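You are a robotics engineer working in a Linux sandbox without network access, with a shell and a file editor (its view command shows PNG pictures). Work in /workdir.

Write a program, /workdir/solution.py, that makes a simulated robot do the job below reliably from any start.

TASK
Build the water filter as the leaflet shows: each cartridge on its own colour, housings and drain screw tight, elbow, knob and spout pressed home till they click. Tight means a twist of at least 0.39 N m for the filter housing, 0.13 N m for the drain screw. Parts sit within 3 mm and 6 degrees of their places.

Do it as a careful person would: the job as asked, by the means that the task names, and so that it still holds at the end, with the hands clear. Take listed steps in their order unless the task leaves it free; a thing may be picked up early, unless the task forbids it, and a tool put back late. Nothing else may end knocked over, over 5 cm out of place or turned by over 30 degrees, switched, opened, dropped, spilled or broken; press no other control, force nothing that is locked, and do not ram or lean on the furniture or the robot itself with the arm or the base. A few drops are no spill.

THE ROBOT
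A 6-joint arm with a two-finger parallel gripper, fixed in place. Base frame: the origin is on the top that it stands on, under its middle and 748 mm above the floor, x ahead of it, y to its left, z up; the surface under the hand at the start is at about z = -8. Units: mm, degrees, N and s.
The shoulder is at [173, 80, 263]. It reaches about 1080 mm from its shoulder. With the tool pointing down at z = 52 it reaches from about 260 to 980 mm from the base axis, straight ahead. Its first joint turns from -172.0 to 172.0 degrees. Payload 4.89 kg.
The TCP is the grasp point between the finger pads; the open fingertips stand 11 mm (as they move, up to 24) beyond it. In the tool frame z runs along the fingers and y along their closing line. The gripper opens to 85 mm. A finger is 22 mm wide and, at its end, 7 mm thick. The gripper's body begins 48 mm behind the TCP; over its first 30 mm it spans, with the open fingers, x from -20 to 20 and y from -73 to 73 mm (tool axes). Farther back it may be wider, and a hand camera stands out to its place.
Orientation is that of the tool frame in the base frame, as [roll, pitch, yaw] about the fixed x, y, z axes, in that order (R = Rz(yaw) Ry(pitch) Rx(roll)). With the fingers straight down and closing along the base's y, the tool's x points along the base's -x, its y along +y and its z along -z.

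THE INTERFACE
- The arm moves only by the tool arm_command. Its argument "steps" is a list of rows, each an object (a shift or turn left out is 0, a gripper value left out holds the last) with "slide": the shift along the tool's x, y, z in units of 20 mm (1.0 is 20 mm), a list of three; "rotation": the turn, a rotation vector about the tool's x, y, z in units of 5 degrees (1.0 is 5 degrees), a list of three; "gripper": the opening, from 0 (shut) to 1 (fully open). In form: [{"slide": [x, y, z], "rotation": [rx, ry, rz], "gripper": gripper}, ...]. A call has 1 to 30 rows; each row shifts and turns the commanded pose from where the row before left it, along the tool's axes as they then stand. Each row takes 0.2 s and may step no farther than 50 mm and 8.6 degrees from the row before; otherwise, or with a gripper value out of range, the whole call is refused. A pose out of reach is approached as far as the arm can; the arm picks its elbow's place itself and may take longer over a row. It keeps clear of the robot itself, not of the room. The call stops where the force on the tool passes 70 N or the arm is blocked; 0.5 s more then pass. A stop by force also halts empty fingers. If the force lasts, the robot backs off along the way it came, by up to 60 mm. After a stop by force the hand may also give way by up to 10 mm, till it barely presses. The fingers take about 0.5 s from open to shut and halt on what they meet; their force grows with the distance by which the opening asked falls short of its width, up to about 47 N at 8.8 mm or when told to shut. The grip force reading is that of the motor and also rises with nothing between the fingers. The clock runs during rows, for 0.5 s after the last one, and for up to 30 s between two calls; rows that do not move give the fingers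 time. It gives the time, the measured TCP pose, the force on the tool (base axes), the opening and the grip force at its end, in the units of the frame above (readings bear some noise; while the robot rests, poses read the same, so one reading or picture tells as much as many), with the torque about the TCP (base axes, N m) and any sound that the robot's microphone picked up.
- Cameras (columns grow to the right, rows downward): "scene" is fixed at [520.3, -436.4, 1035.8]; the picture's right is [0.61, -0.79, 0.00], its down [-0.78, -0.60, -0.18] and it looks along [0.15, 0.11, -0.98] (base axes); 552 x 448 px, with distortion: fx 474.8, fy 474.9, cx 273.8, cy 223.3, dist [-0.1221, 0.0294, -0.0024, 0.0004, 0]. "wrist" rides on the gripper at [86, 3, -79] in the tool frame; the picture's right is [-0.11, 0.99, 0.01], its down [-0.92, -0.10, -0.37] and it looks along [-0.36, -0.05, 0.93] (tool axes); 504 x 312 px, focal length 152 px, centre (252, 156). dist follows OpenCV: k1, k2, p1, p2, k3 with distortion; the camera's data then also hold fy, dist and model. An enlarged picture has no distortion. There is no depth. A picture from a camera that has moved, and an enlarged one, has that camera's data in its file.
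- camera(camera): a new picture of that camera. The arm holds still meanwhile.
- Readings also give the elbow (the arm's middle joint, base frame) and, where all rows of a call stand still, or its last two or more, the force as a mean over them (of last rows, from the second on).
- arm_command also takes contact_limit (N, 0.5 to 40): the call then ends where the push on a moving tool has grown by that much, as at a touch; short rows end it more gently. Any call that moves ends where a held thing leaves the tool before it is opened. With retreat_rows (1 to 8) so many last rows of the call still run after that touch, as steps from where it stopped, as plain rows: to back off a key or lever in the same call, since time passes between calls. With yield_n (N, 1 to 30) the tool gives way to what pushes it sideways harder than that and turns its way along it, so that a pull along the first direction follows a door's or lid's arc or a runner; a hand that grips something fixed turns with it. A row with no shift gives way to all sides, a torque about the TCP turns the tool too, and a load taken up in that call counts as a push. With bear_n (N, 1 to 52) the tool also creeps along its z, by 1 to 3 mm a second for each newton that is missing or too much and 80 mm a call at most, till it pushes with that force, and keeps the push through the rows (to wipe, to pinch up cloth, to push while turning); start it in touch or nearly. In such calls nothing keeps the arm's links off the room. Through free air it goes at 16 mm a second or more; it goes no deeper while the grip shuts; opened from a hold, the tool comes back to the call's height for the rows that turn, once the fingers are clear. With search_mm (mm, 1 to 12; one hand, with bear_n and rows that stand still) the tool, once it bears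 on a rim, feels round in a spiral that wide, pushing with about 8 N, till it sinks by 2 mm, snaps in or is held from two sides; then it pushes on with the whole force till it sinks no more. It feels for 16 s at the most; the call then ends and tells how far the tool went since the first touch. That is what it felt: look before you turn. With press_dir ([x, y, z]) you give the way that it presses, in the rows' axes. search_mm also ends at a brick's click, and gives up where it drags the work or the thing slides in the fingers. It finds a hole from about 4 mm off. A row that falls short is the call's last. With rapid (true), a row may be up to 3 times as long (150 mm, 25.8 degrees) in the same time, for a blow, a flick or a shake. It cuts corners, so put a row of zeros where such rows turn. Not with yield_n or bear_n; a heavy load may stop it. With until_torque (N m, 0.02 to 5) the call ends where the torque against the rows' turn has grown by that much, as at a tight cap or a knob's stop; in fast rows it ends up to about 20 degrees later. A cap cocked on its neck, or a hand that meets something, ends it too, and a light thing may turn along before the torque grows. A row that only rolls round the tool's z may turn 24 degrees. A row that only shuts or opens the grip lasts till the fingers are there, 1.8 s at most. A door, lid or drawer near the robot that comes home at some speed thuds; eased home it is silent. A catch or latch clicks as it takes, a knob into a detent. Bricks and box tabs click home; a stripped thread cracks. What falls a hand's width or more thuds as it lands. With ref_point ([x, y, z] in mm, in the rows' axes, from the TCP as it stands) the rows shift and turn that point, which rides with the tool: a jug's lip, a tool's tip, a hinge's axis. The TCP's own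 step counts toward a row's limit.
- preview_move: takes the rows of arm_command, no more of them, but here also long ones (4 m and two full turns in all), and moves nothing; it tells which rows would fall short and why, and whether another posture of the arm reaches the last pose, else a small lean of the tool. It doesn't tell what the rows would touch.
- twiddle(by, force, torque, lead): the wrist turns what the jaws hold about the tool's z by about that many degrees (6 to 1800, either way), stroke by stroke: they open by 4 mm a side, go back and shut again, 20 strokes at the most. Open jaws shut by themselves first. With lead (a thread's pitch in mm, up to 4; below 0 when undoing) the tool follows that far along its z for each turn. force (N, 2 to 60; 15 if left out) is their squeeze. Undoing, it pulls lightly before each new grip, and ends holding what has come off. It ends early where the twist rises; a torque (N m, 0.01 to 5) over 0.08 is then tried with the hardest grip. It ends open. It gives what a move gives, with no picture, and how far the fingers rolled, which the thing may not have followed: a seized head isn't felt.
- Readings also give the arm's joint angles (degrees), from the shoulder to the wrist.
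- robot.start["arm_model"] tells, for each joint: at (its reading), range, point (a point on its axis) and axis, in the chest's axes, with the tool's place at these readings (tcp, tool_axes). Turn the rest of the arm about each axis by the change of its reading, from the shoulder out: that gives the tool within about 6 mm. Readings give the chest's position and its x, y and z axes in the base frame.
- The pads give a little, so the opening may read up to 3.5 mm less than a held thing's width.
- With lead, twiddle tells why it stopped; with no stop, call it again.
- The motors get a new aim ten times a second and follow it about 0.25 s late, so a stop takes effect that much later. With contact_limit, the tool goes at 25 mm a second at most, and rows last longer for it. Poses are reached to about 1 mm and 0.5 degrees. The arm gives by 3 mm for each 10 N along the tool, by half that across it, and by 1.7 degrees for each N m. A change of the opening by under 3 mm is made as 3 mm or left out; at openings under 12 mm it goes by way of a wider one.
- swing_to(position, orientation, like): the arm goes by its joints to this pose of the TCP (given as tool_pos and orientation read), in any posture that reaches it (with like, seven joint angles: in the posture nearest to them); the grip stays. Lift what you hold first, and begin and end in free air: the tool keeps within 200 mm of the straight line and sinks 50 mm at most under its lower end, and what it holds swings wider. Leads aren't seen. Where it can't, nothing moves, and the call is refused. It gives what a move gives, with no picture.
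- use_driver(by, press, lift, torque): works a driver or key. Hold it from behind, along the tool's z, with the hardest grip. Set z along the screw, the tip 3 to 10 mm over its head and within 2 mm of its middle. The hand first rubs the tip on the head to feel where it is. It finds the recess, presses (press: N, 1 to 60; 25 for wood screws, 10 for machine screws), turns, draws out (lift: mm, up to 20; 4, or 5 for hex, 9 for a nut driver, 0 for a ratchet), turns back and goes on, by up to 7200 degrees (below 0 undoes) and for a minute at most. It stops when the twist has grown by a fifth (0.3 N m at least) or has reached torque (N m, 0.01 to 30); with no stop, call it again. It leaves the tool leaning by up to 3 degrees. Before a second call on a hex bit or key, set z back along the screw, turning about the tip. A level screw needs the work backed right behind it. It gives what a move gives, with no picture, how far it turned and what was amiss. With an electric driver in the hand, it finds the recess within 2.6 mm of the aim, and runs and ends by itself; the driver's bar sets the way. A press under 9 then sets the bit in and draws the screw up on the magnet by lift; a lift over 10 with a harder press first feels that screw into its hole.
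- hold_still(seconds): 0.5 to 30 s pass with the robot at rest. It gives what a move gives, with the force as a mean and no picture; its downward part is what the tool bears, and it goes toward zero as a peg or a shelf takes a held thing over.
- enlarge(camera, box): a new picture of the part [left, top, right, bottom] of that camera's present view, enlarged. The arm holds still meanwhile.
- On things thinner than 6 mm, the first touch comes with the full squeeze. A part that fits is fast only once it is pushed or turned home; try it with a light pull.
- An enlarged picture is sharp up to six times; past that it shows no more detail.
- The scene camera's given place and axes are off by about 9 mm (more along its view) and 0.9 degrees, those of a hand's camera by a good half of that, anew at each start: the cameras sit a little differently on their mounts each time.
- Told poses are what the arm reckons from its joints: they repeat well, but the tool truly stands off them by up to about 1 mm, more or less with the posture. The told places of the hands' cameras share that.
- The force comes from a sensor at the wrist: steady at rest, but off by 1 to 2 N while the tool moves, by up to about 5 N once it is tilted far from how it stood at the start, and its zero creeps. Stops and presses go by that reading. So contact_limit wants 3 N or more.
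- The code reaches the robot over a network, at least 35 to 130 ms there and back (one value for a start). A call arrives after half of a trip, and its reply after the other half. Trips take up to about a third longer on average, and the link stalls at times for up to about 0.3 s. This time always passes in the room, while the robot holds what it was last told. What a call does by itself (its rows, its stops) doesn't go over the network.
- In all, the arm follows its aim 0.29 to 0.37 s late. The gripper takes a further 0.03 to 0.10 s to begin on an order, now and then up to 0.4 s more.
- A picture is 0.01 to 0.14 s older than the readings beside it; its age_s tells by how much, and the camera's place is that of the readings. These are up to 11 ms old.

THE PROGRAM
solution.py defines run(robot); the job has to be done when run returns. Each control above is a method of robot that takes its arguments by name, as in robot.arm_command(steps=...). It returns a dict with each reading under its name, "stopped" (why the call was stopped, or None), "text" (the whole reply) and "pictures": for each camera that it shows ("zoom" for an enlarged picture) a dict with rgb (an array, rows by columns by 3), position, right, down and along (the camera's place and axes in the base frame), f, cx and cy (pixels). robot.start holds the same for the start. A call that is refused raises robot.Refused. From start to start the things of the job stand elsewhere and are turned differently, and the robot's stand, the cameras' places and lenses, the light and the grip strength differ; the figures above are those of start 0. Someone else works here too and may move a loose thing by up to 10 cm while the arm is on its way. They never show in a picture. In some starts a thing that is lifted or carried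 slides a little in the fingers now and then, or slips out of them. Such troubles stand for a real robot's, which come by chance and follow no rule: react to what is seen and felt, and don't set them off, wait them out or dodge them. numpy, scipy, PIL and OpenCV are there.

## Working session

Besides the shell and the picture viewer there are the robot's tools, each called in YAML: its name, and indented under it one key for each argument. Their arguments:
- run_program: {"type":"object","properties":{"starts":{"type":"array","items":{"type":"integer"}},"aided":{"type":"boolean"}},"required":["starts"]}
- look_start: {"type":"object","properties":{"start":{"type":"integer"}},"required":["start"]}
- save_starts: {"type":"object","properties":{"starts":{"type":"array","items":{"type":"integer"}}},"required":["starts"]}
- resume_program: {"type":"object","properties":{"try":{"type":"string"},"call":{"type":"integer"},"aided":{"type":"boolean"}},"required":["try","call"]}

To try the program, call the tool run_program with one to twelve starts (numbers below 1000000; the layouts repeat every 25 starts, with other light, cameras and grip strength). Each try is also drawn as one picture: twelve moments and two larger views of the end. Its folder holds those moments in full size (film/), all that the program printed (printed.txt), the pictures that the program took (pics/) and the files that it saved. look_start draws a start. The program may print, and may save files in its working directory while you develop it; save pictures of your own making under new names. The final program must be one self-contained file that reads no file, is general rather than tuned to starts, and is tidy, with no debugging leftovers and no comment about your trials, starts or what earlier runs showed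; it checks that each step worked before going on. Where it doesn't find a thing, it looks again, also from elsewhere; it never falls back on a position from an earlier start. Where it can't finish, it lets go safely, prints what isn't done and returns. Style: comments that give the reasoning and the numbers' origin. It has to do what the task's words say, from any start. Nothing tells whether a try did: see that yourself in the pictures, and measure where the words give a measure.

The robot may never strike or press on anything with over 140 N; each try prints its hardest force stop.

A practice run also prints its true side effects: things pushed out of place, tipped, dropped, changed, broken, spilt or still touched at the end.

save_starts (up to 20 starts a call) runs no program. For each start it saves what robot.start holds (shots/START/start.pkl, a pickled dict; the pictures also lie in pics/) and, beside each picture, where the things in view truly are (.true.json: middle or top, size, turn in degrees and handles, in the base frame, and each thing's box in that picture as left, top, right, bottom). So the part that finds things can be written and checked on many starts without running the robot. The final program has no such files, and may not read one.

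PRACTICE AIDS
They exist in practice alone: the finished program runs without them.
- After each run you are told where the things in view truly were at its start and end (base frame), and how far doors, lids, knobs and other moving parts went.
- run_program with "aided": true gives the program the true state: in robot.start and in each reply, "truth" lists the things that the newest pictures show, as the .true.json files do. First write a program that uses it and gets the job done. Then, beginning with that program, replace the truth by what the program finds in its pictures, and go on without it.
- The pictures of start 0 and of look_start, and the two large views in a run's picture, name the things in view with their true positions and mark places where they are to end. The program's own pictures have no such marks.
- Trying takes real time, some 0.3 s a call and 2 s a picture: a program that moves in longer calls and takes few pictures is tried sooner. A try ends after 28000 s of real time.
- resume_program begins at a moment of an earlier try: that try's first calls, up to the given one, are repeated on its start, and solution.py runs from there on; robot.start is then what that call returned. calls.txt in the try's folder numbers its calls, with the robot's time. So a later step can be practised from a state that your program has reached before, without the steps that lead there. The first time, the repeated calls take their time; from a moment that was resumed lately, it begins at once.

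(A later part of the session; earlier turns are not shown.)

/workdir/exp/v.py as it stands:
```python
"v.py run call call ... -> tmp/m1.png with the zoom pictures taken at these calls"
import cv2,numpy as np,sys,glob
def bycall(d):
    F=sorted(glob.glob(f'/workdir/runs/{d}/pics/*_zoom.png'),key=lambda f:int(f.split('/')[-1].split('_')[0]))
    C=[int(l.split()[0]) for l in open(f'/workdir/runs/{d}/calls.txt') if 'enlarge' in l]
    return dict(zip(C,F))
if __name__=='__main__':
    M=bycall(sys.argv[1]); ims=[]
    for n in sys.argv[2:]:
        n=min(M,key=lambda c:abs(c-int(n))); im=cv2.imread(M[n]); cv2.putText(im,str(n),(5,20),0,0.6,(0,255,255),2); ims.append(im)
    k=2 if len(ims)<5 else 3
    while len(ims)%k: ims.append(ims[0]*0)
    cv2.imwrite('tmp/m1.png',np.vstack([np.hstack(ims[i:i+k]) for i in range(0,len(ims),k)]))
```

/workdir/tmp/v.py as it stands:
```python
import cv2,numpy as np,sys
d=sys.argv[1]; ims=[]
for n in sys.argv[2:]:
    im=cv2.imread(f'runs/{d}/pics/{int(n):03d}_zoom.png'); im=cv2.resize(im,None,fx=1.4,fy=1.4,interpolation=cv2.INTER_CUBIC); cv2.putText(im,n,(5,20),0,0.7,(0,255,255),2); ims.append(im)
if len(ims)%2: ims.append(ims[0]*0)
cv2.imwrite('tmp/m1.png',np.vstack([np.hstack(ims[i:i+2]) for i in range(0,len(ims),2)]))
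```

run_program:
  starts: [306,307,308,309,310,311]

```text
start 306: the program ran to its end; ended at 1866 s after 1514 calls; force stops 0; side effects: none; picture: runs/063_start306/film.png
truly, at the start (base frame, mm): filter base middle [659.0, -181.0, 18.0], turned -36.0 degrees; seal ring middle [554.0, -277.0, 8.0], turned 165.0 degrees; core tube middle [868.0, -564.0, 54.0], turned 113.0 degrees; sediment cartridge middle [539.0, -383.0, 41.0], turned 67.0 degrees; seal ring middle [636.0, -328.0, 8.0], turned 160.0 degrees; core tube middle [909.0, -503.0, 54.0], turned -80.0 degrees; carbon cartridge middle [662.0, 108.0, 41.0], turned -113.0 degrees; seal ring middle [717.0, -373.0, 8.0], turned 144.0 degrees; core tube middle [949.0, -442.0, 54.0], turned -14.0 degrees; resin cartridge middle [558.0, 30.0, 42.0], turned -56.0 degrees; filter housing middle [380.0, -102.0, 23.0], turned -66.0 degrees; filter housing middle [501.0, -65.0, 23.0], turned 50.0 degrees; filter housing middle [737.0, -48.0, 23.0], turned 128.0 degrees; inlet elbow middle [823.0, -159.0, 2.0], turned -13.0 degrees; drain screw middle [456.0, -274.0, 7.0], turned -13.0 degrees; flow knob middle [770.0, -452.0, 7.0], turned -124.0 degrees
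truly, at the end (base frame, mm): filter base middle [664.0, -181.0, 18.0], turned -40.0 degrees; seal ring middle [613.0, -103.0, 27.0], turned 176.0 degrees; sediment cartridge middle [613.0, -104.0, 86.0], turned 86.0 degrees; seal ring middle [751.0, -216.0, 27.0], turned -81.0 degrees; carbon cartridge middle [682.0, -160.0, 86.0], turned -148.0 degrees; seal ring middle [682.0, -160.0, 27.0], turned 136.0 degrees; resin cartridge middle [751.0, -218.0, 86.0], turned -79.0 degrees; filter housing middle [682.0, -160.0, 95.0], turned -95.0 degrees; filter housing middle [751.0, -217.0, 95.0], turned -65.0 degrees; filter housing middle [613.0, -103.0, 95.0], turned 162.0 degrees; inlet elbow middle [537.0, -138.0, 46.0], turned -39.0 degrees; drain screw middle [600.0, -189.0, 40.0], turned 42.0 degrees; flow knob middle [669.0, -246.0, 42.0], turned -129.0 degrees; filter spout middle [709.0, -311.0, 101.0], turned -41.0 degrees
seal ring: it is nowhere to be seen
seal ring: it is nowhere to be seen
core tube: it has shifted
core tube: it has shifted
knob: it is not where it was
The water filter is built.

start 307: the program ran to its end; ended at 1226 s after 1183 calls; force stops 0; side effects: none; picture: runs/063_start307/film.png
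truly, at the start (base frame, mm): filter base middle [674.0, -119.0, 18.0], turned 130.0 degrees; seal ring middle [537.0, -217.0, 8.0], turned -76.0 degrees; core tube middle [801.0, -383.0, 53.0], turned 104.0 degrees; sediment cartridge middle [385.0, 22.0, 41.0], turned 37.0 degrees; seal ring middle [581.0, -295.0, 8.0], turned 133.0 degrees; core tube middle [849.0, -329.0, 53.0], turned -102.0 degrees; carbon cartridge middle [533.0, 87.0, 41.0], turned 120.0 degrees; seal ring middle [635.0, -366.0, 8.0], turned -67.0 degrees; core tube middle [897.0, -274.0, 53.0], turned -146.0 degrees; resin cartridge middle [369.0, -177.0, 41.0], turned -94.0 degrees; filter housing middle [266.0, -61.0, 22.0], turned -132.0 degrees; filter housing middle [464.0, -36.0, 23.0], turned -81.0 degrees; filter housing middle [538.0, 207.0, 23.0], turned 54.0 degrees; inlet elbow middle [980.0, -324.0, 2.0], turned -108.0 degrees; drain screw middle [915.0, -368.0, 7.0], turned -141.0 degrees; flow knob middle [729.0, -433.0, 8.0], turned 9.0 degrees
truly, at the end (base frame, mm): filter base middle [674.0, -122.0, 18.0], turned 128.0 degrees; seal ring middle [653.0, -139.0, 27.0], turned -48.0 degrees; sediment cartridge middle [707.0, -208.0, 84.0], turned 13.0 degrees; seal ring middle [707.0, -208.0, 27.0], turned 162.0 degrees; carbon cartridge middle [653.0, -139.0, 84.0], turned 75.0 degrees; seal ring middle [598.0, -70.0, 27.0], turned -23.0 degrees; resin cartridge middle [598.0, -70.0, 84.0], turned -66.0 degrees; filter housing middle [598.0, -70.0, 94.0], turned -178.0 degrees; filter housing middle [653.0, -139.0, 94.0], turned 179.0 degrees; filter housing middle [707.0, -208.0, 94.0], turned -104.0 degrees; inlet elbow middle [787.0, -191.0, 45.0], turned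 128.0 degrees; drain screw middle [738.0, -128.0, 39.0], turned -160.0 degrees; flow knob middle [683.0, -59.0, 41.0], turned 83.0 degrees; filter spout middle [657.0, 12.0, 100.0], turned 127.0 degrees
The water filter is built.

start 308: the program ran to its end; ended at 1356 s after 1099 calls; force stops 0; side effects: none; picture: runs/063_start308/film.png
truly, at the start (base frame, mm): filter base middle [613.0, -139.0, 21.0], turned 158.0 degrees; seal ring middle [429.0, -210.0, 13.0], turned -30.0 degrees; core tube middle [847.0, -412.0, 52.0], turned -43.0 degrees; sediment cartridge middle [623.0, -6.0, 41.0], turned 23.0 degrees; seal ring middle [513.0, -259.0, 13.0], turned -43.0 degrees; core tube middle [890.0, -363.0, 52.0], turned 99.0 degrees; carbon cartridge middle [287.0, -305.0, 41.0], turned -134.0 degrees; seal ring middle [582.0, -310.0, 13.0], turned 144.0 degrees; core tube middle [933.0, -314.0, 52.0], turned 122.0 degrees; resin cartridge middle [442.0, -309.0, 41.0], turned 150.0 degrees; filter housing middle [414.0, -36.0, 25.0], turned -110.0 degrees; filter housing middle [342.0, 16.0, 25.0], turned 43.0 degrees; filter housing middle [518.0, 48.0, 25.0], turned -83.0 degrees; inlet elbow middle [688.0, -39.0, 6.0], turned 71.0 degrees; drain screw middle [778.0, -89.0, 11.0], turned -173.0 degrees; flow knob middle [627.0, -498.0, 12.0], turned 3.0 degrees
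truly, at the end (base frame, mm): filter base middle [612.0, -138.0, 21.0], turned 158.0 degrees; seal ring middle [529.0, -130.0, 29.0], turned -33.0 degrees; sediment cartridge middle [675.0, -191.0, 81.0], turned 5.0 degrees; carbon cartridge middle [603.0, -161.0, 81.0], turned -85.0 degrees; seal ring middle [602.0, -160.0, 29.0], turned 144.0 degrees; resin cartridge middle [529.0, -130.0, 81.0], turned 178.0 degrees; filter housing middle [603.0, -161.0, 89.0], turned -171.0 degrees; filter housing middle [529.0, -130.0, 89.0], turned 174.0 degrees; filter housing middle [676.0, -191.0, 89.0], turned -82.0 degrees; inlet elbow middle [732.0, -142.0, 45.0], turned 158.0 degrees; drain screw middle [665.0, -114.0, 40.0], turned -2.0 degrees; flow knob middle [592.0, -84.0, 41.0], turned -68.0 degrees; filter spout middle [540.0, -40.0, 94.0], turned 157.0 degrees
The water filter is built.

start 309: the program ran to its end; ended at 1266 s after 1032 calls; force stops 0; side effects: none; picture: runs/063_start309/film.png
truly, at the start (base frame, mm): filter base middle [636.0, -276.0, 14.0], turned -37.0 degrees; seal ring middle [485.0, -301.0, 6.0], turned -66.0 degrees; core tube middle [752.0, -521.0, 46.0], turned 13.0 degrees; sediment cartridge middle [529.0, -42.0, 35.0], turned 92.0 degrees; seal ring middle [530.0, -379.0, 6.0], turned -61.0 degrees; core tube middle [803.0, -477.0, 46.0], turned -171.0 degrees; carbon cartridge middle [656.0, -76.0, 35.0], turned -72.0 degrees; seal ring middle [584.0, -449.0, 6.0], turned -43.0 degrees; core tube middle [854.0, -434.0, 46.0], turned 112.0 degrees; resin cartridge middle [517.0, -152.0, 35.0], turned 13.0 degrees; filter housing middle [365.0, -195.0, 18.0], turned 163.0 degrees; filter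 housing middle [380.0, -26.0, 18.0], turned -81.0 degrees; filter housing middle [495.0, 70.0, 18.0], turned 141.0 degrees; inlet elbow middle [689.0, -506.0, -1.0], turned -125.0 degrees; drain screw middle [891.0, -484.0, 4.0], turned 166.0 degrees; flow knob middle [810.0, -277.0, 6.0], turned 141.0 degrees
truly, at the end (base frame, mm): filter base middle [638.0, -275.0, 14.0], turned -40.0 degrees; seal ring middle [590.0, -204.0, 22.0], turned -48.0 degrees; sediment cartridge middle [590.0, -204.0, 76.0], turned 81.0 degrees; seal ring middle [716.0, -308.0, 22.0], turned -47.0 degrees; carbon cartridge middle [654.0, -256.0, 76.0], turned -88.0 degrees; seal ring middle [653.0, -256.0, 22.0], turned -13.0 degrees; resin cartridge middle [716.0, -308.0, 76.0], turned 14.0 degrees; filter housing middle [654.0, -256.0, 84.0], turned -38.0 degrees; filter housing middle [591.0, -204.0, 84.0], turned 53.0 degrees; filter housing middle [716.0, -308.0, 84.0], turned 157.0 degrees; inlet elbow middle [522.0, -236.0, 39.0], turned -39.0 degrees; drain screw middle [579.0, -283.0, 33.0], turned 5.0 degrees; flow knob middle [642.0, -335.0, 35.0], turned -129.0 degrees; filter spout middle [679.0, -394.0, 90.0], turned -40.0 degrees; seal rest middle [534.0, -376.0, -3.0], turned -56.0 degrees
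The water filter is built.

start 310: the program ran to its end; ended at 1384 s after 1164 calls; force stops 0; side effects: none; picture: runs/063_start310/film.png
truly, at the start (base frame, mm): filter base middle [666.0, -172.0, 20.0], turned -24.0 degrees; seal ring middle [408.0, -155.0, 14.0], turned 176.0 degrees; core tube middle [815.0, -377.0, 52.0], turned -175.0 degrees; sediment cartridge middle [556.0, -12.0, 41.0], turned -63.0 degrees; seal ring middle [487.0, -210.0, 14.0], turned -48.0 degrees; core tube middle [867.0, -338.0, 52.0], turned -166.0 degrees; carbon cartridge middle [471.0, -10.0, 41.0], turned 62.0 degrees; seal ring middle [570.0, -263.0, 14.0], turned 124.0 degrees; core tube middle [918.0, -298.0, 52.0], turned -179.0 degrees; resin cartridge middle [301.0, -272.0, 41.0], turned -158.0 degrees; filter housing middle [328.0, -27.0, 25.0], turned -115.0 degrees; filter housing middle [402.0, 134.0, 25.0], turned 136.0 degrees; filter housing middle [560.0, 181.0, 24.0], turned 137.0 degrees; inlet elbow middle [800.0, -518.0, 5.0], turned 140.0 degrees; drain screw middle [944.0, -345.0, 10.0], turned 141.0 degrees; flow knob middle [877.0, -442.0, 12.0], turned -164.0 degrees
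truly, at the end (base frame, mm): filter base middle [667.0, -170.0, 20.0], turned -26.0 degrees; seal ring middle [606.0, -114.0, 28.0], turned 174.0 degrees; sediment cartridge middle [606.0, -114.0, 80.0], turned -81.0 degrees; seal ring middle [677.0, -149.0, 28.0], turned -53.0 degrees; carbon cartridge middle [677.0, -149.0, 80.0], turned 43.0 degrees; seal ring middle [749.0, -183.0, 28.0], turned 119.0 degrees; resin cartridge middle [748.0, -183.0, 80.0], turned -120.0 degrees; filter housing middle [606.0, -114.0, 88.0], turned -103.0 degrees; filter housing middle [677.0, -148.0, 88.0], turned -100.0 degrees; filter housing middle [748.0, -183.0, 88.0], turned 19.0 degrees; inlet elbow middle [548.0, -159.0, 45.0], turned -26.0 degrees; drain screw middle [613.0, -191.0, 39.0], turned 97.0 degrees; flow knob middle [684.0, -225.0, 41.0], turned -65.0 degrees; filter spout middle [732.0, -273.0, 94.0], turned -27.0 degrees; seal rest middle [488.0, -214.0, 5.0], turned -35.0 degrees
The water filter is built.

start 311: the program ran to its end; ended at 1362 s after 1033 calls; force stops 0; side effects: none; picture: runs/063_start311/film.png
truly, at the start (base frame, mm): filter base middle [754.0, -206.0, 20.0], turned -52.0 degrees; seal ring middle [573.0, -250.0, 9.0], turned 143.0 degrees; core tube middle [888.0, -490.0, 56.0], turned -90.0 degrees; sediment cartridge middle [876.0, -113.0, 43.0], turned -49.0 degrees; seal ring middle [643.0, -323.0, 9.0], turned 148.0 degrees; core tube middle [942.0, -438.0, 56.0], turned 159.0 degrees; carbon cartridge middle [557.0, -369.0, 43.0], turned -80.0 degrees; seal ring middle [719.0, -393.0, 9.0], turned 120.0 degrees; core tube middle [997.0, -386.0, 56.0], turned -135.0 degrees; resin cartridge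 middle [421.0, -124.0, 43.0], turned -106.0 degrees; filter housing middle [639.0, -26.0, 25.0], turned -153.0 degrees; filter housing middle [364.0, -212.0, 24.0], turned -173.0 degrees; filter housing middle [470.0, 66.0, 25.0], turned -34.0 degrees; inlet elbow middle [929.0, -182.0, 3.0], turned 71.0 degrees; drain screw middle [730.0, -468.0, 8.0], turned -41.0 degrees; flow knob middle [686.0, -516.0, 10.0], turned 37.0 degrees
truly, at the end (base frame, mm): filter base middle [755.0, -206.0, 20.0], turned -52.0 degrees; seal ring middle [778.0, -189.0, 29.0], turned 158.0 degrees; sediment cartridge middle [720.0, -118.0, 89.0], turned -45.0 degrees; seal ring middle [833.0, -261.0, 29.0], turned -47.0 degrees; carbon cartridge middle [776.0, -190.0, 89.0], turned -57.0 degrees; seal ring middle [721.0, -117.0, 29.0], turned 102.0 degrees; resin cartridge middle [832.0, -261.0, 89.0], turned -93.0 degrees; filter housing middle [777.0, -189.0, 98.0], turned -27.0 degrees; filter housing middle [721.0, -117.0, 98.0], turned -132.0 degrees; filter housing middle [833.0, -261.0, 98.0], turned -28.0 degrees; inlet elbow middle [638.0, -135.0, 48.0], turned -52.0 degrees; drain screw middle [689.0, -200.0, 41.0], turned 55.0 degrees; flow knob middle [745.0, -272.0, 44.0], turned 128.0 degrees; filter spout middle [771.0, -346.0, 104.0], turned -52.0 degrees
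seal ring: the jaws missed it
seal ring: the jaws missed it
The water filter is built.
```

```bash
cd /workdir; awk '$2>1190' runs/063_start310/calls.txt | grep -v preview | awk '{printf "%s:%s:%s ", $1,int($2),substr($4,1,1)} END{print ""}'; awk '$2>55 && $2<520' runs/063_start306/calls.txt | grep -v preview | awk '{printf "%s:%s:%s ", $1,int($2),substr($4,1,1)} END{print ""}'
```

```text
1015:1191:a 1016:1192:a 1017:1193:a 1018:1194:a 1019:1196:a 1021:1198:a 1022:1198:e 1023:1199:e 1024:1199:e 1027:1202:a 1028:1202:e 1030:1206:a 1031:1206:e 1032:1206:e 1041:1214:a 1042:1214:e 1043:1216:a 1044:1219:a 1045:1220:a 1046:1222:a 1047:1222:e 1048:1224:a 1051:1229:a 1052:1229:e 1053:1229:e 1054:1230:e 1055:1230:e 1056:1231:a 1057:1232:a 1058:1233:a 1059:1235:a 1060:1237:a 1062:1239:a 1063:1239:e 1067:1245:a 1068:1245:e 1069:1245:e 1070:1247:a 1071:1249:a 1072:1250:a 1073:1252:a 1074:1254:a 1075:1255:a 1076:1257:a 1077:1258:a 1078:1260:a 1079:1261:a 1080:1265:a 1081:1265:e 1083:1270:a 1084:1270:e 1085:1272:a 1086:1276:a 1087:1278:a 1088:1279:a 1089:1279:e 1090:1281:a 1092:1287:a 1093:1287:e 1094:1287:e 1095:1287:e 1096:1288:a 1097:1289:a 1098:1290:a 1099:1292:a 1100:1294:a 1101:1296:a 1102:1296:e 1104:1298:a 1105:1298:e 1106:1299:e 1107:1301:a 1108:1303:a 1109:1305:a 1110:1306:a 1111:1308:a 1112:1310:a 1113:1311:a 1114:1313:a 1115:1314:a 1116:1318:a 1117:1318:e 1118:1318:e 1120:1320:a 1121:1320:e 1124:1323:a 1125:1324:e 1127:1329:a 1128:1329:e 1129:1331:a 1130:1334:a 1131:1336:a 1132:1337:a 1133:1337:e 1134:1338:a 1135:1340:a 1137:1346:a 1138:1346:e 1139:1347:e 1140:1347:e 1141:1348:a 1142:1349:a 1143:1350:a 1144:1352:a 1145:1354:a 1146:1356:a 1147:1356:e 1149:1363:a 1150:1364:a 1151:1364:e 1152:1366:a 1153:1369:a 1154:1370:a 1155:1372:a 1156:1372:e 1157:1373:a 1158:1374:a 1159:1376:a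 1160:1377:a 1161:1380:a 1162:1380:e 1164:1384:a 
76:69:a 77:69:e 78:70:a 79:75:a 80:76:a 81:77:a 82:77:e 83:79:a 85:82:a 86:82:e 87:83:e 88:83:e 89:84:a 90:84:a 91:85:a 92:87:a 93:88:a 94:90:a 95:90:e 96:90:e 98:92:a 99:92:e 101:95:a 102:95:e 104:97:a 105:97:e 107:100:a 108:100:e 109:100:e 111:103:a 112:103:e 114:119:a 115:119:e 116:119:e 117:120:e 118:120:e 119:120:e 120:120:e 121:120:e 122:120:e 123:120:e 125:123:a 126:123:e 127:123:e 128:123:e 129:123:e 130:123:e 131:123:e 132:123:e 133:123:e 134:123:e 136:127:a 137:127:e 138:127:e 139:127:e 140:127:e 141:127:e 142:127:e 143:127:e 144:127:e 145:127:e 147:130:a 148:130:e 149:130:e 150:130:e 151:130:e 152:130:e 153:131:e 154:131:e 155:131:e 156:131:e 158:162:a 159:162:e 161:163:a 162:163:e 163:165:a 164:165:e 165:165:e 167:168:a 168:168:e 169:168:e 171:171:a 172:171:e 174:176:a 175:176:e 177:179:a 178:179:e 180:182:a 181:182:e 182:183:e 184:185:a 185:185:e 187:189:a 188:189:e 189:189:e 191:205:a 192:205:e 193:205:e 194:205:e 195:205:e 196:205:e 197:205:e 198:205:e 199:205:e 200:205:e 202:208:a 203:208:e 204:208:e 205:208:e 206:208:e 207:208:e 208:208:e 209:208:e 210:209:e 211:209:e 213:212:a 214:212:e 215:212:e 216:212:e 217:212:e 218:212:e 219:212:e 220:212:e 221:212:e 222:212:e 224:215:a 225:215:e 226:215:e 227:215:e 228:216:e 229:216:e 230:216:e 231:216:e 232:216:e 233:216:e 234:240:a 235:240:e 236:241:e 237:241:e 239:245:a 240:245:e 242:247:a 243:247:e 245:250:a 246:250:e 247:250:e 249:253:a 250:253:e 252:256:a 253:256:e 254:256:e 256:271:a 257:271:e 258:271:e 259:271:e 260:271:e 261:271:e 262:272:e 263:272:e 264:272:e 265:272:e 267:275:a 268:275:e 269:275:e 270:275:e 271:275:e 272:275:e 273:275:e 274:275:e 275:275:e 276:275:e 278:278:a 279:278:e 280:279:e 281:279:e 282:279:e 283:279:e 284:279:e 285:279:e 286:279:e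 287:279:e 289:282:a 290:282:e 291:282:e 292:282:e 293:282:e 294:282:e 295:282:e 296:282:e 297:282:e 298:282:e 300:311:a 301:311:e 303:314:a 304:314:e 360:344:a 361:346:a 362:346:e 363:347:a 364:350:a 365:351:a 366:353:a 367:353:e 368:354:a 370:361:a 371:362:a 372:362:e 373:365:a 374:366:a 375:368:a 377:370:a 378:370:e 380:372:a 381:373:e 383:379:a 384:379:e 386:381:a 387:382:e 389:404:a 390:404:e 391:406:a 392:410:a 393:412:a 394:413:a 395:413:a 396:414:a 397:417:a 399:419:a 400:419:e 402:425:a 403:425:e 406:449:a 407:449:e 408:451:a 409:455:a 410:456:a 411:457:a 412:458:a 413:459:a 414:462:a 416:464:a 417:465:e 419:467:a 420:467:e 422:487:a 423:487:e 424:489:a 425:493:a 426:494:a 427:496:a 428:496:a 429:498:a 430:500:a 432:503:a 433:503:e 435:505:a 436:506:e 
```

```bash
cd /workdir && python3 exp/v.py 063_start306 82 86 95 96 99 165 235 301 304 362 367 372 378 400 420 && cp tmp/m1.png tmp/m2.png && python3 exp/v.py 063_start310 1084 1089 1093 1102 1106 1117
```

```text
(no output)
```

View /workdir/tmp/m2.png

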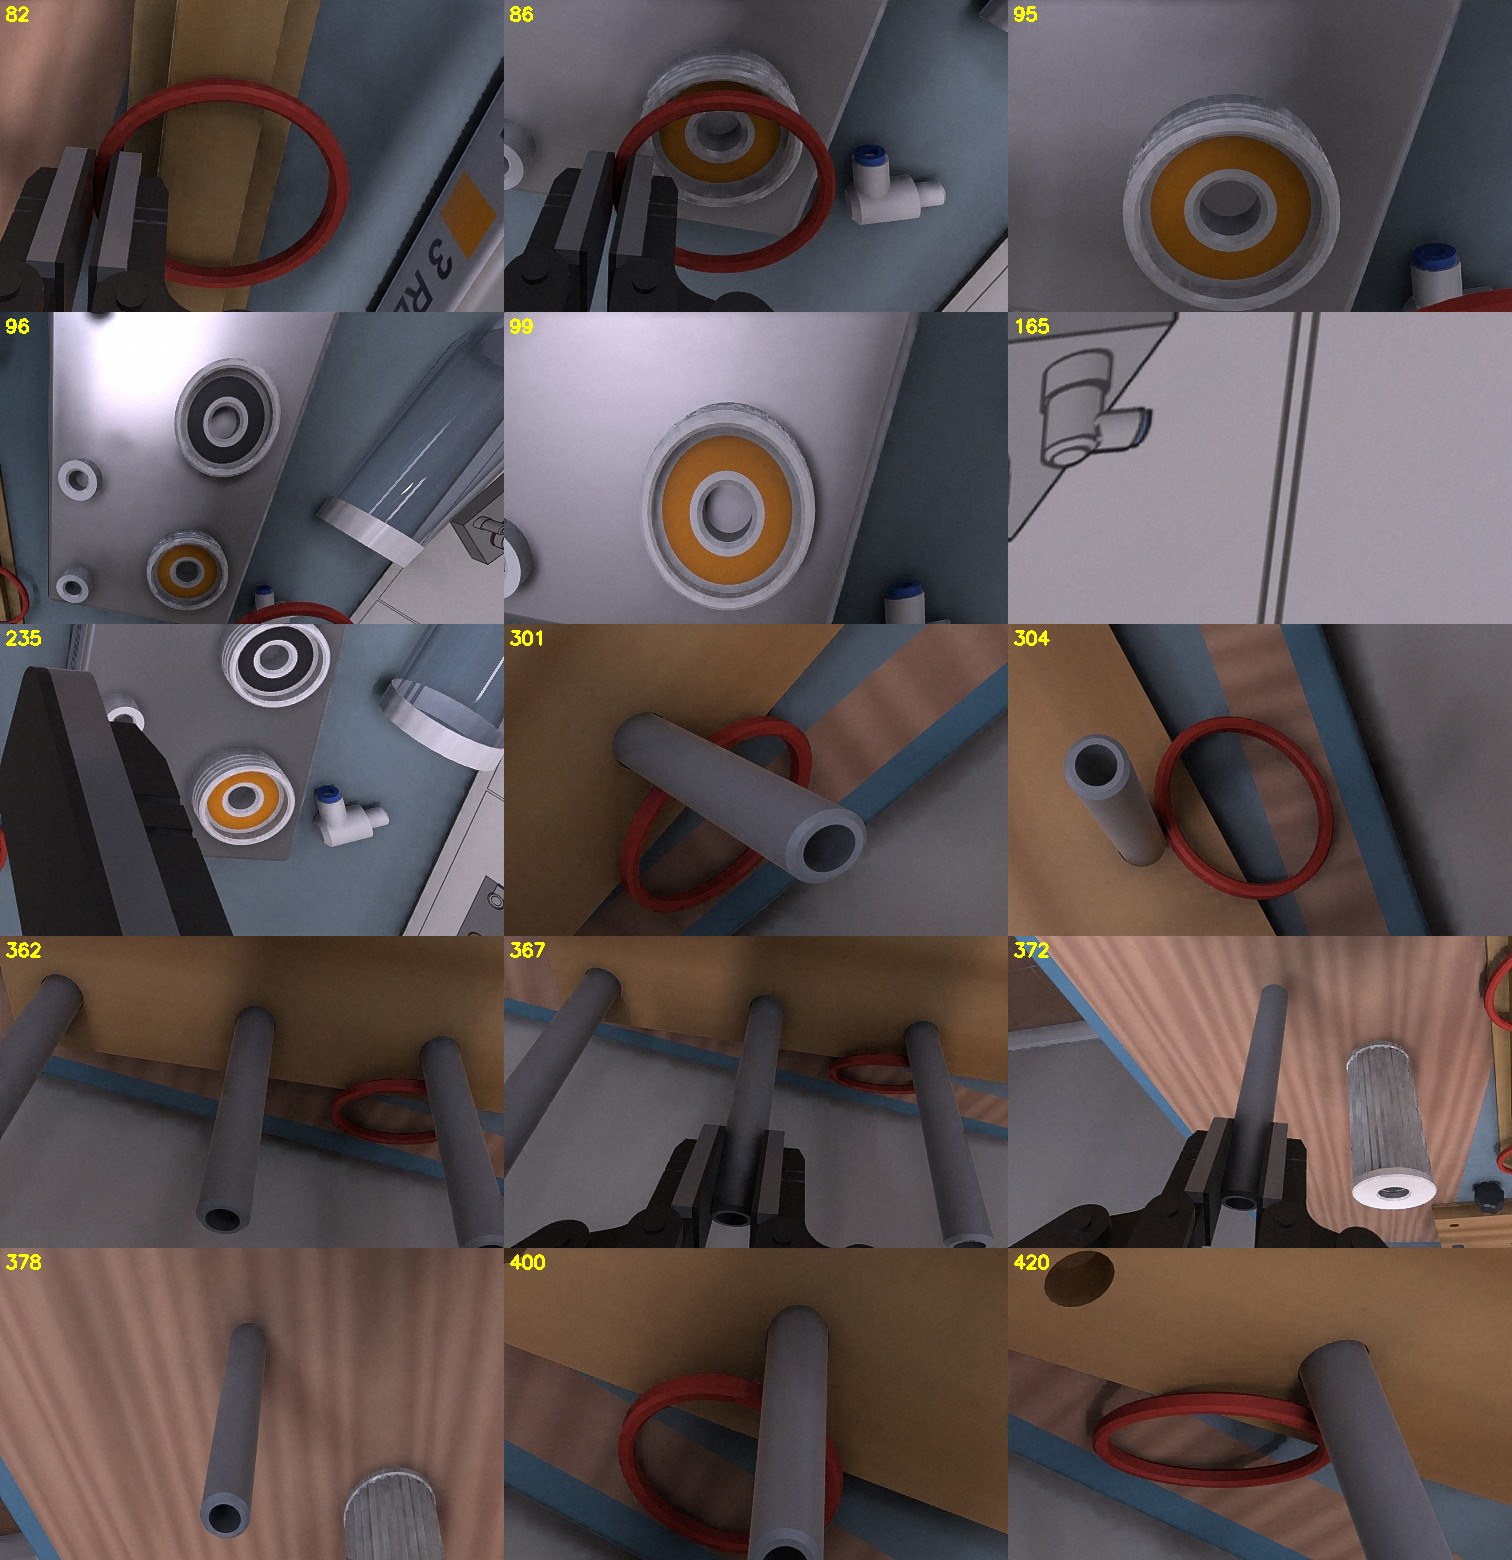

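View /workdir/tmp/m1.png

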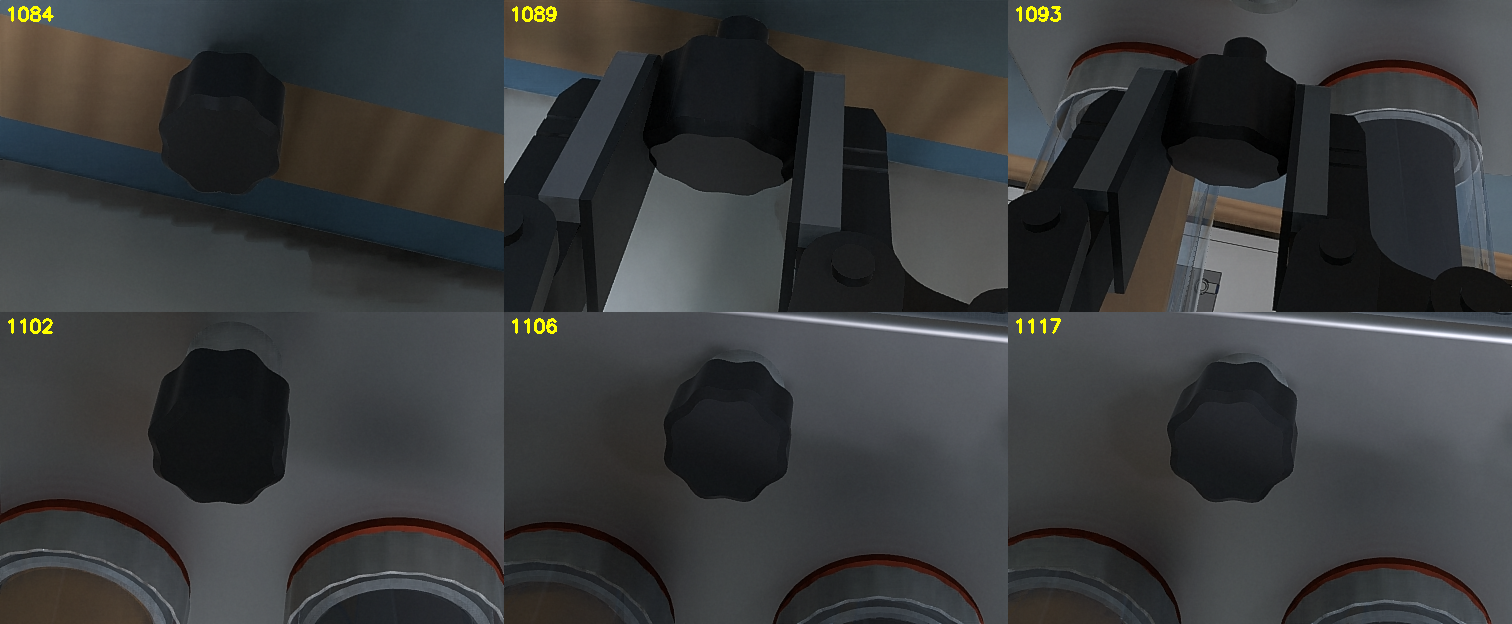

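```bash
cd /workdir; for n in "flow knob" "inlet elbow" "filter spout"; do for f in runs/0[3-6]*/notes.txt; do grep "FINAL $n" $f | head -1 | awk '{t=$(NF-2); m=(t+382.5)%45-22.5; printf "%d ", m}'; done; echo; done; awk '/PART 14/,/PART 15/' runs/062_start274/notes.txt | grep -E "sits|press" | cut -c1-120; cat exp/rings.py; grep -n "def spare_poses" -A28 src/f_bench.py; grep -n "def floor_at" -A8 src/f_bench.py; grep -n "def on_base" -A4 src/f_bench.py; grep -n "^SEATED\|^RESTING\|^LOOSE\|^SLIPPED" src/*.py; grep -n "def tip_length" -A5 src/*.py
```

```text
1 0 -1 -1 -5 -2 -2 -9 12 2 0 2 -7 2 -1 -1 1 1 0 2 0 -5 -1 0 1 0 -2 0 0 0 0 0 0 0 -1 14 0 0 1 0 2 0 
2 0 -1 1 0 0 0 -1 0 2 2 -2 12 0 0 2 0 -2 3 -1 1 -1 1 0 1 -2 0 0 -1 1 0 1 1 1 -1 1 -3 2 1 -1 2 1 1 
0 0 0 1 0 1 -1 -1 0 0 0 -1 1 0 -1 0 -2 -2 1 5 0 0 -1 0 0 0 0 1 1 -2 -1 -2 -1 0 0 0 0 0 
1228 #915   sits [-0.2  0.3 -1.8] lean 0.1 yaw 0.8
1228 #915   sits [-0.2  0.3 -1.8] lean 0.1 yaw 0.8
1240 #924   press 10 [ 650.2 -360.3   85.6] [0.4 2.  8.9] 
1241 #925   press 25 [ 649.8 -360.2   84.4] [-1.6  2.2 23.5] snap
1248 #929   sits [ 0.2  0.5 -0.8] lean 0.6 yaw 1.6
_steps = Fitter.steps
Fitter.steps = lambda s: _steps(s)[:3]
109:    def spare_poses(self, part):
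110-        """The part's usual rests on a roomy spot within easy reach. Other work lies farther from the base."""
111-        spots = ground_grid(self.centre, 290, self.table, 15)
112-        room = np.min([solid.distance(spots + 5 * UP) for solid in self.solids(part) + self.ridge], axis=0)
113-        # The base gets more room than the rest, because it grows tall.
114-        room = np.minimum(room, self.tops()[0].distance(spots) - 40)
115-        spot = spots[np.argmax(np.minimum(room, 100) - 0.3 * awkward(spots))]
116-        return [rest.shifted(spot - (rest @ part.shape.middle) * (1, 1, 0)) for rest in part.rests()[:2]]
117-
118-    def ways_to_rest(self, part, places):
119-        """(rest, places) for how and where the part may be, first as it comes and then after a fall."""
120-        kind, scale = part.kind, self.scale
121-        on_table = np.c_[places[:, :2], np.full(len(places), self.table)]
122-        if kind is RING:
123-            yield Pose(), on_table + scale * RIDGE_TOP * UP
124-        elif kind is TUBE:
125-            yield Pose(), on_table + scale * RACK_TUBES[0, 2] * UP
126-        elif kind is SPOUT and self.rack:
127-            # Its hole is at one end of the rack, and it leans toward its hook there.
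128-            ends = np.abs(self.rack.pose.local(on_table))[:, :2] - scale * RACK_SPOUT[:2]
129-            yield tipped(0, 4), on_table[np.hypot(*ends.T) < 14] + scale * RACK_SPOUT[2] * UP
130-        for rest in part.rests():
131-            yield rest, places
132-
133-    def can_be(self, part, pose, solids):
134-        taken = [other.middle for other in self.parts
135-                 if other is not part and other.pose and (other.kind is part.kind or not other.seated)]
136-        return part.has_room(pose, solids) and all(dist(pose @ part.shape.middle, spot) > 20 for spot in taken)
137-
92:    def floor_at(self, point):
93-        """The height of the table or the flat top under the point."""
94-        under = np.r_[point[:2], self.table + 1]
95-        return max([self.table] + [top.middle[2] + top.half[2] for top in self.tops() if top.distance(under) < 0])
96-
97-    def places(self, centre, radius):
98-        """Points on the table, or on what stands flat on it, where a part may be."""
99-        places = ground_grid(centre, radius, self.table)
100-        for board in self.boards:
41:    def on_base(self, at, height):
42-        return self.base @ (self.scale * (at + height * UP))
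43-
44-    def seat(self, part, height):
45-        """The part's pose in its place on the base, with its foot at that height."""
src/e_search.py:3:RESTING = (9, 9, 0.3, 0.3, 0.3, 20)  # a part on a top of known height
src/e_search.py:4:SEATED = (0.8, 0.8, 6, 2, 2, 20)  # a part in its seat
src/e_search.py:5:SLIPPED = (3, 0.4, 4, 1, 10, 2)  # a part between the pads, in the tool's axes
src/e_search.py:6:LOOSE = (9, 9, 5, 6, 6, 20)
src/b_arm.py:23:def tip_length(opening):
src/b_arm.py-24-    """How far the fingertips stand beyond the TCP: 11 mm open and 24 shut, on links of 57 mm."""
src/b_arm.py-25-    return float(np.sqrt(57.0 ** 2 - (opening / 2 - 5.5) ** 2) - 32.7)
src/b_arm.py-26-
src/b_arm.py-27-
src/b_arm.py-28-def beads(a, b, radius, spacing=None):
```

```bash
cd /workdir && for n in "flow knob:14:15" "inlet elbow:13:14"; do IFS=: read name a b <<< "$n"; for f in runs/0[3-6]*/notes.txt; do m=$(grep "FINAL $name" $f | head -1 | awk '{t=$(NF-2); m=(t+382.5)%45-22.5; printf "%d", (m<0?-m:m)}'); if [ -n "$m" ] && [ "$m" -ge 5 ]; then echo "== $f $(grep "FINAL $name" $f | head -1)"; awk "/PART $a/,/PART $b/" $f | grep -E "sits|press|PRINT" | uniq | tail -8 | cut -c1-120; fi; done; done; ls -d runs/059_start302
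```

```text
== runs/030_start223/notes.txt 1492 #1023 FINAL flow knob [ 37.4 -40.1  40.5] turn 40 tilt 0
1407 #971   sits [ 0.3 -0.  -1.6] lean 0.6 yaw 0.0
1418 #979   press 10 [ 709.3 -214.3   84.5] [-0.8  0.9  9.3] 
1420 #980   press 25 [ 708.9 -214.    83.3] [-3.8  2.  25.7] snap
1426 #984   sits [-0.2  0.  -0.3] lean 0.3 yaw 0.0
== runs/031_start229/notes.txt 8254 #54033 FINAL flow knob [ 38.1 -41.2  42.5] turn 81 tilt 0
7978 #53874 PRINT knob: it has slipped out of the jaws
8004 #53893   sits [ 280.6 -131.6  -36.7] lean 178.9 yaw 0.0
8046 #53919   sits [ -89.6 -239.5  -36.1] lean 90.3 yaw 0.0
8081 #53944   sits [ 0.3 -0.2 -1.7] lean 1.3 yaw 0.0
== runs/031_start233/notes.txt 1711 #1724 FINAL flow knob [33.1 12.4 37.2] turn 147 tilt 51
1417 #1576 PRINT knob: no way to grip it
1432 #1581   sits [-42.   27.8  -6. ] lean 51.3 yaw 0.0
1432 #1581 PRINT knob: no way to grip it
1533 #1637 PRINT knob: it is nowhere to be seen
1541 #1643   sits [-42.2  28.   -6. ] lean 51.2 yaw 0.0
1541 #1643 PRINT knob: no way to grip it
1556 #1648   sits [-42.   28.   -6.2] lean 51.4 yaw 0.0
1556 #1648 PRINT knob: no way to grip it
== runs/031_start249/notes.txt 1893 #1430 FINAL flow knob [ 37.2 -39.9  41.8] turn 173 tilt 0
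1510 #1215 PRINT knob: it has slipped out of the jaws
1515 #1219   sits [-0.5  0.3 -1.5] lean 0.5 yaw 0.0
== runs/032_start262/notes.txt 1442 #1018 FINAL flow knob [ 38.6 -40.1  41.1] turn -95 tilt 0
1358 #966   sits [-0.2  0.8 -1.1] lean 0.1 yaw 0.0
1369 #974   press 10 [ 667.9 -284.7   73. ] [0.8 0.5 8.7] 
1370 #975   press 25 [ 667.9 -284.7   72.8] [-1.4  0.6 23.5] 
1372 #976   press 40 [ 667.7 -284.2   71.6] [-4.8  1.7 38.8] snap
1378 #980   sits [-0.3  0.9 -0.2] lean 0.1 yaw 0.0
== runs/052_start212/notes.txt 168 #146 FINAL flow knob [ 46.9 127.1  13.3] turn -166 tilt 0
== runs/031_start242/notes.txt 2040 #2081 FINAL inlet elbow [-101.8  -33.9   46. ] turn -78 tilt 0
1528 #1806   sits [-101.7 -324.6  -41.2] lean 89.4 yaw -103.9
1552 #1816 PRINT elbow: it has slipped out of the jaws
1565 #1825   sits [-13.1   1.3  -0.3] lean 10.0 yaw -140.7
1577 #1828 PRINT elbow: it is not where it was
1601 #1846   sits [  46.4 -144.1  -40.2] lean 90.2 yaw -105.0
1640 #1863   sits [-106.1 -328.3  -41.6] lean 89.6 yaw -103.0
1678 #1887   sits [-0.1  0.5 -0.8] lean 0.1 yaw 3.4
runs/059_start302
```

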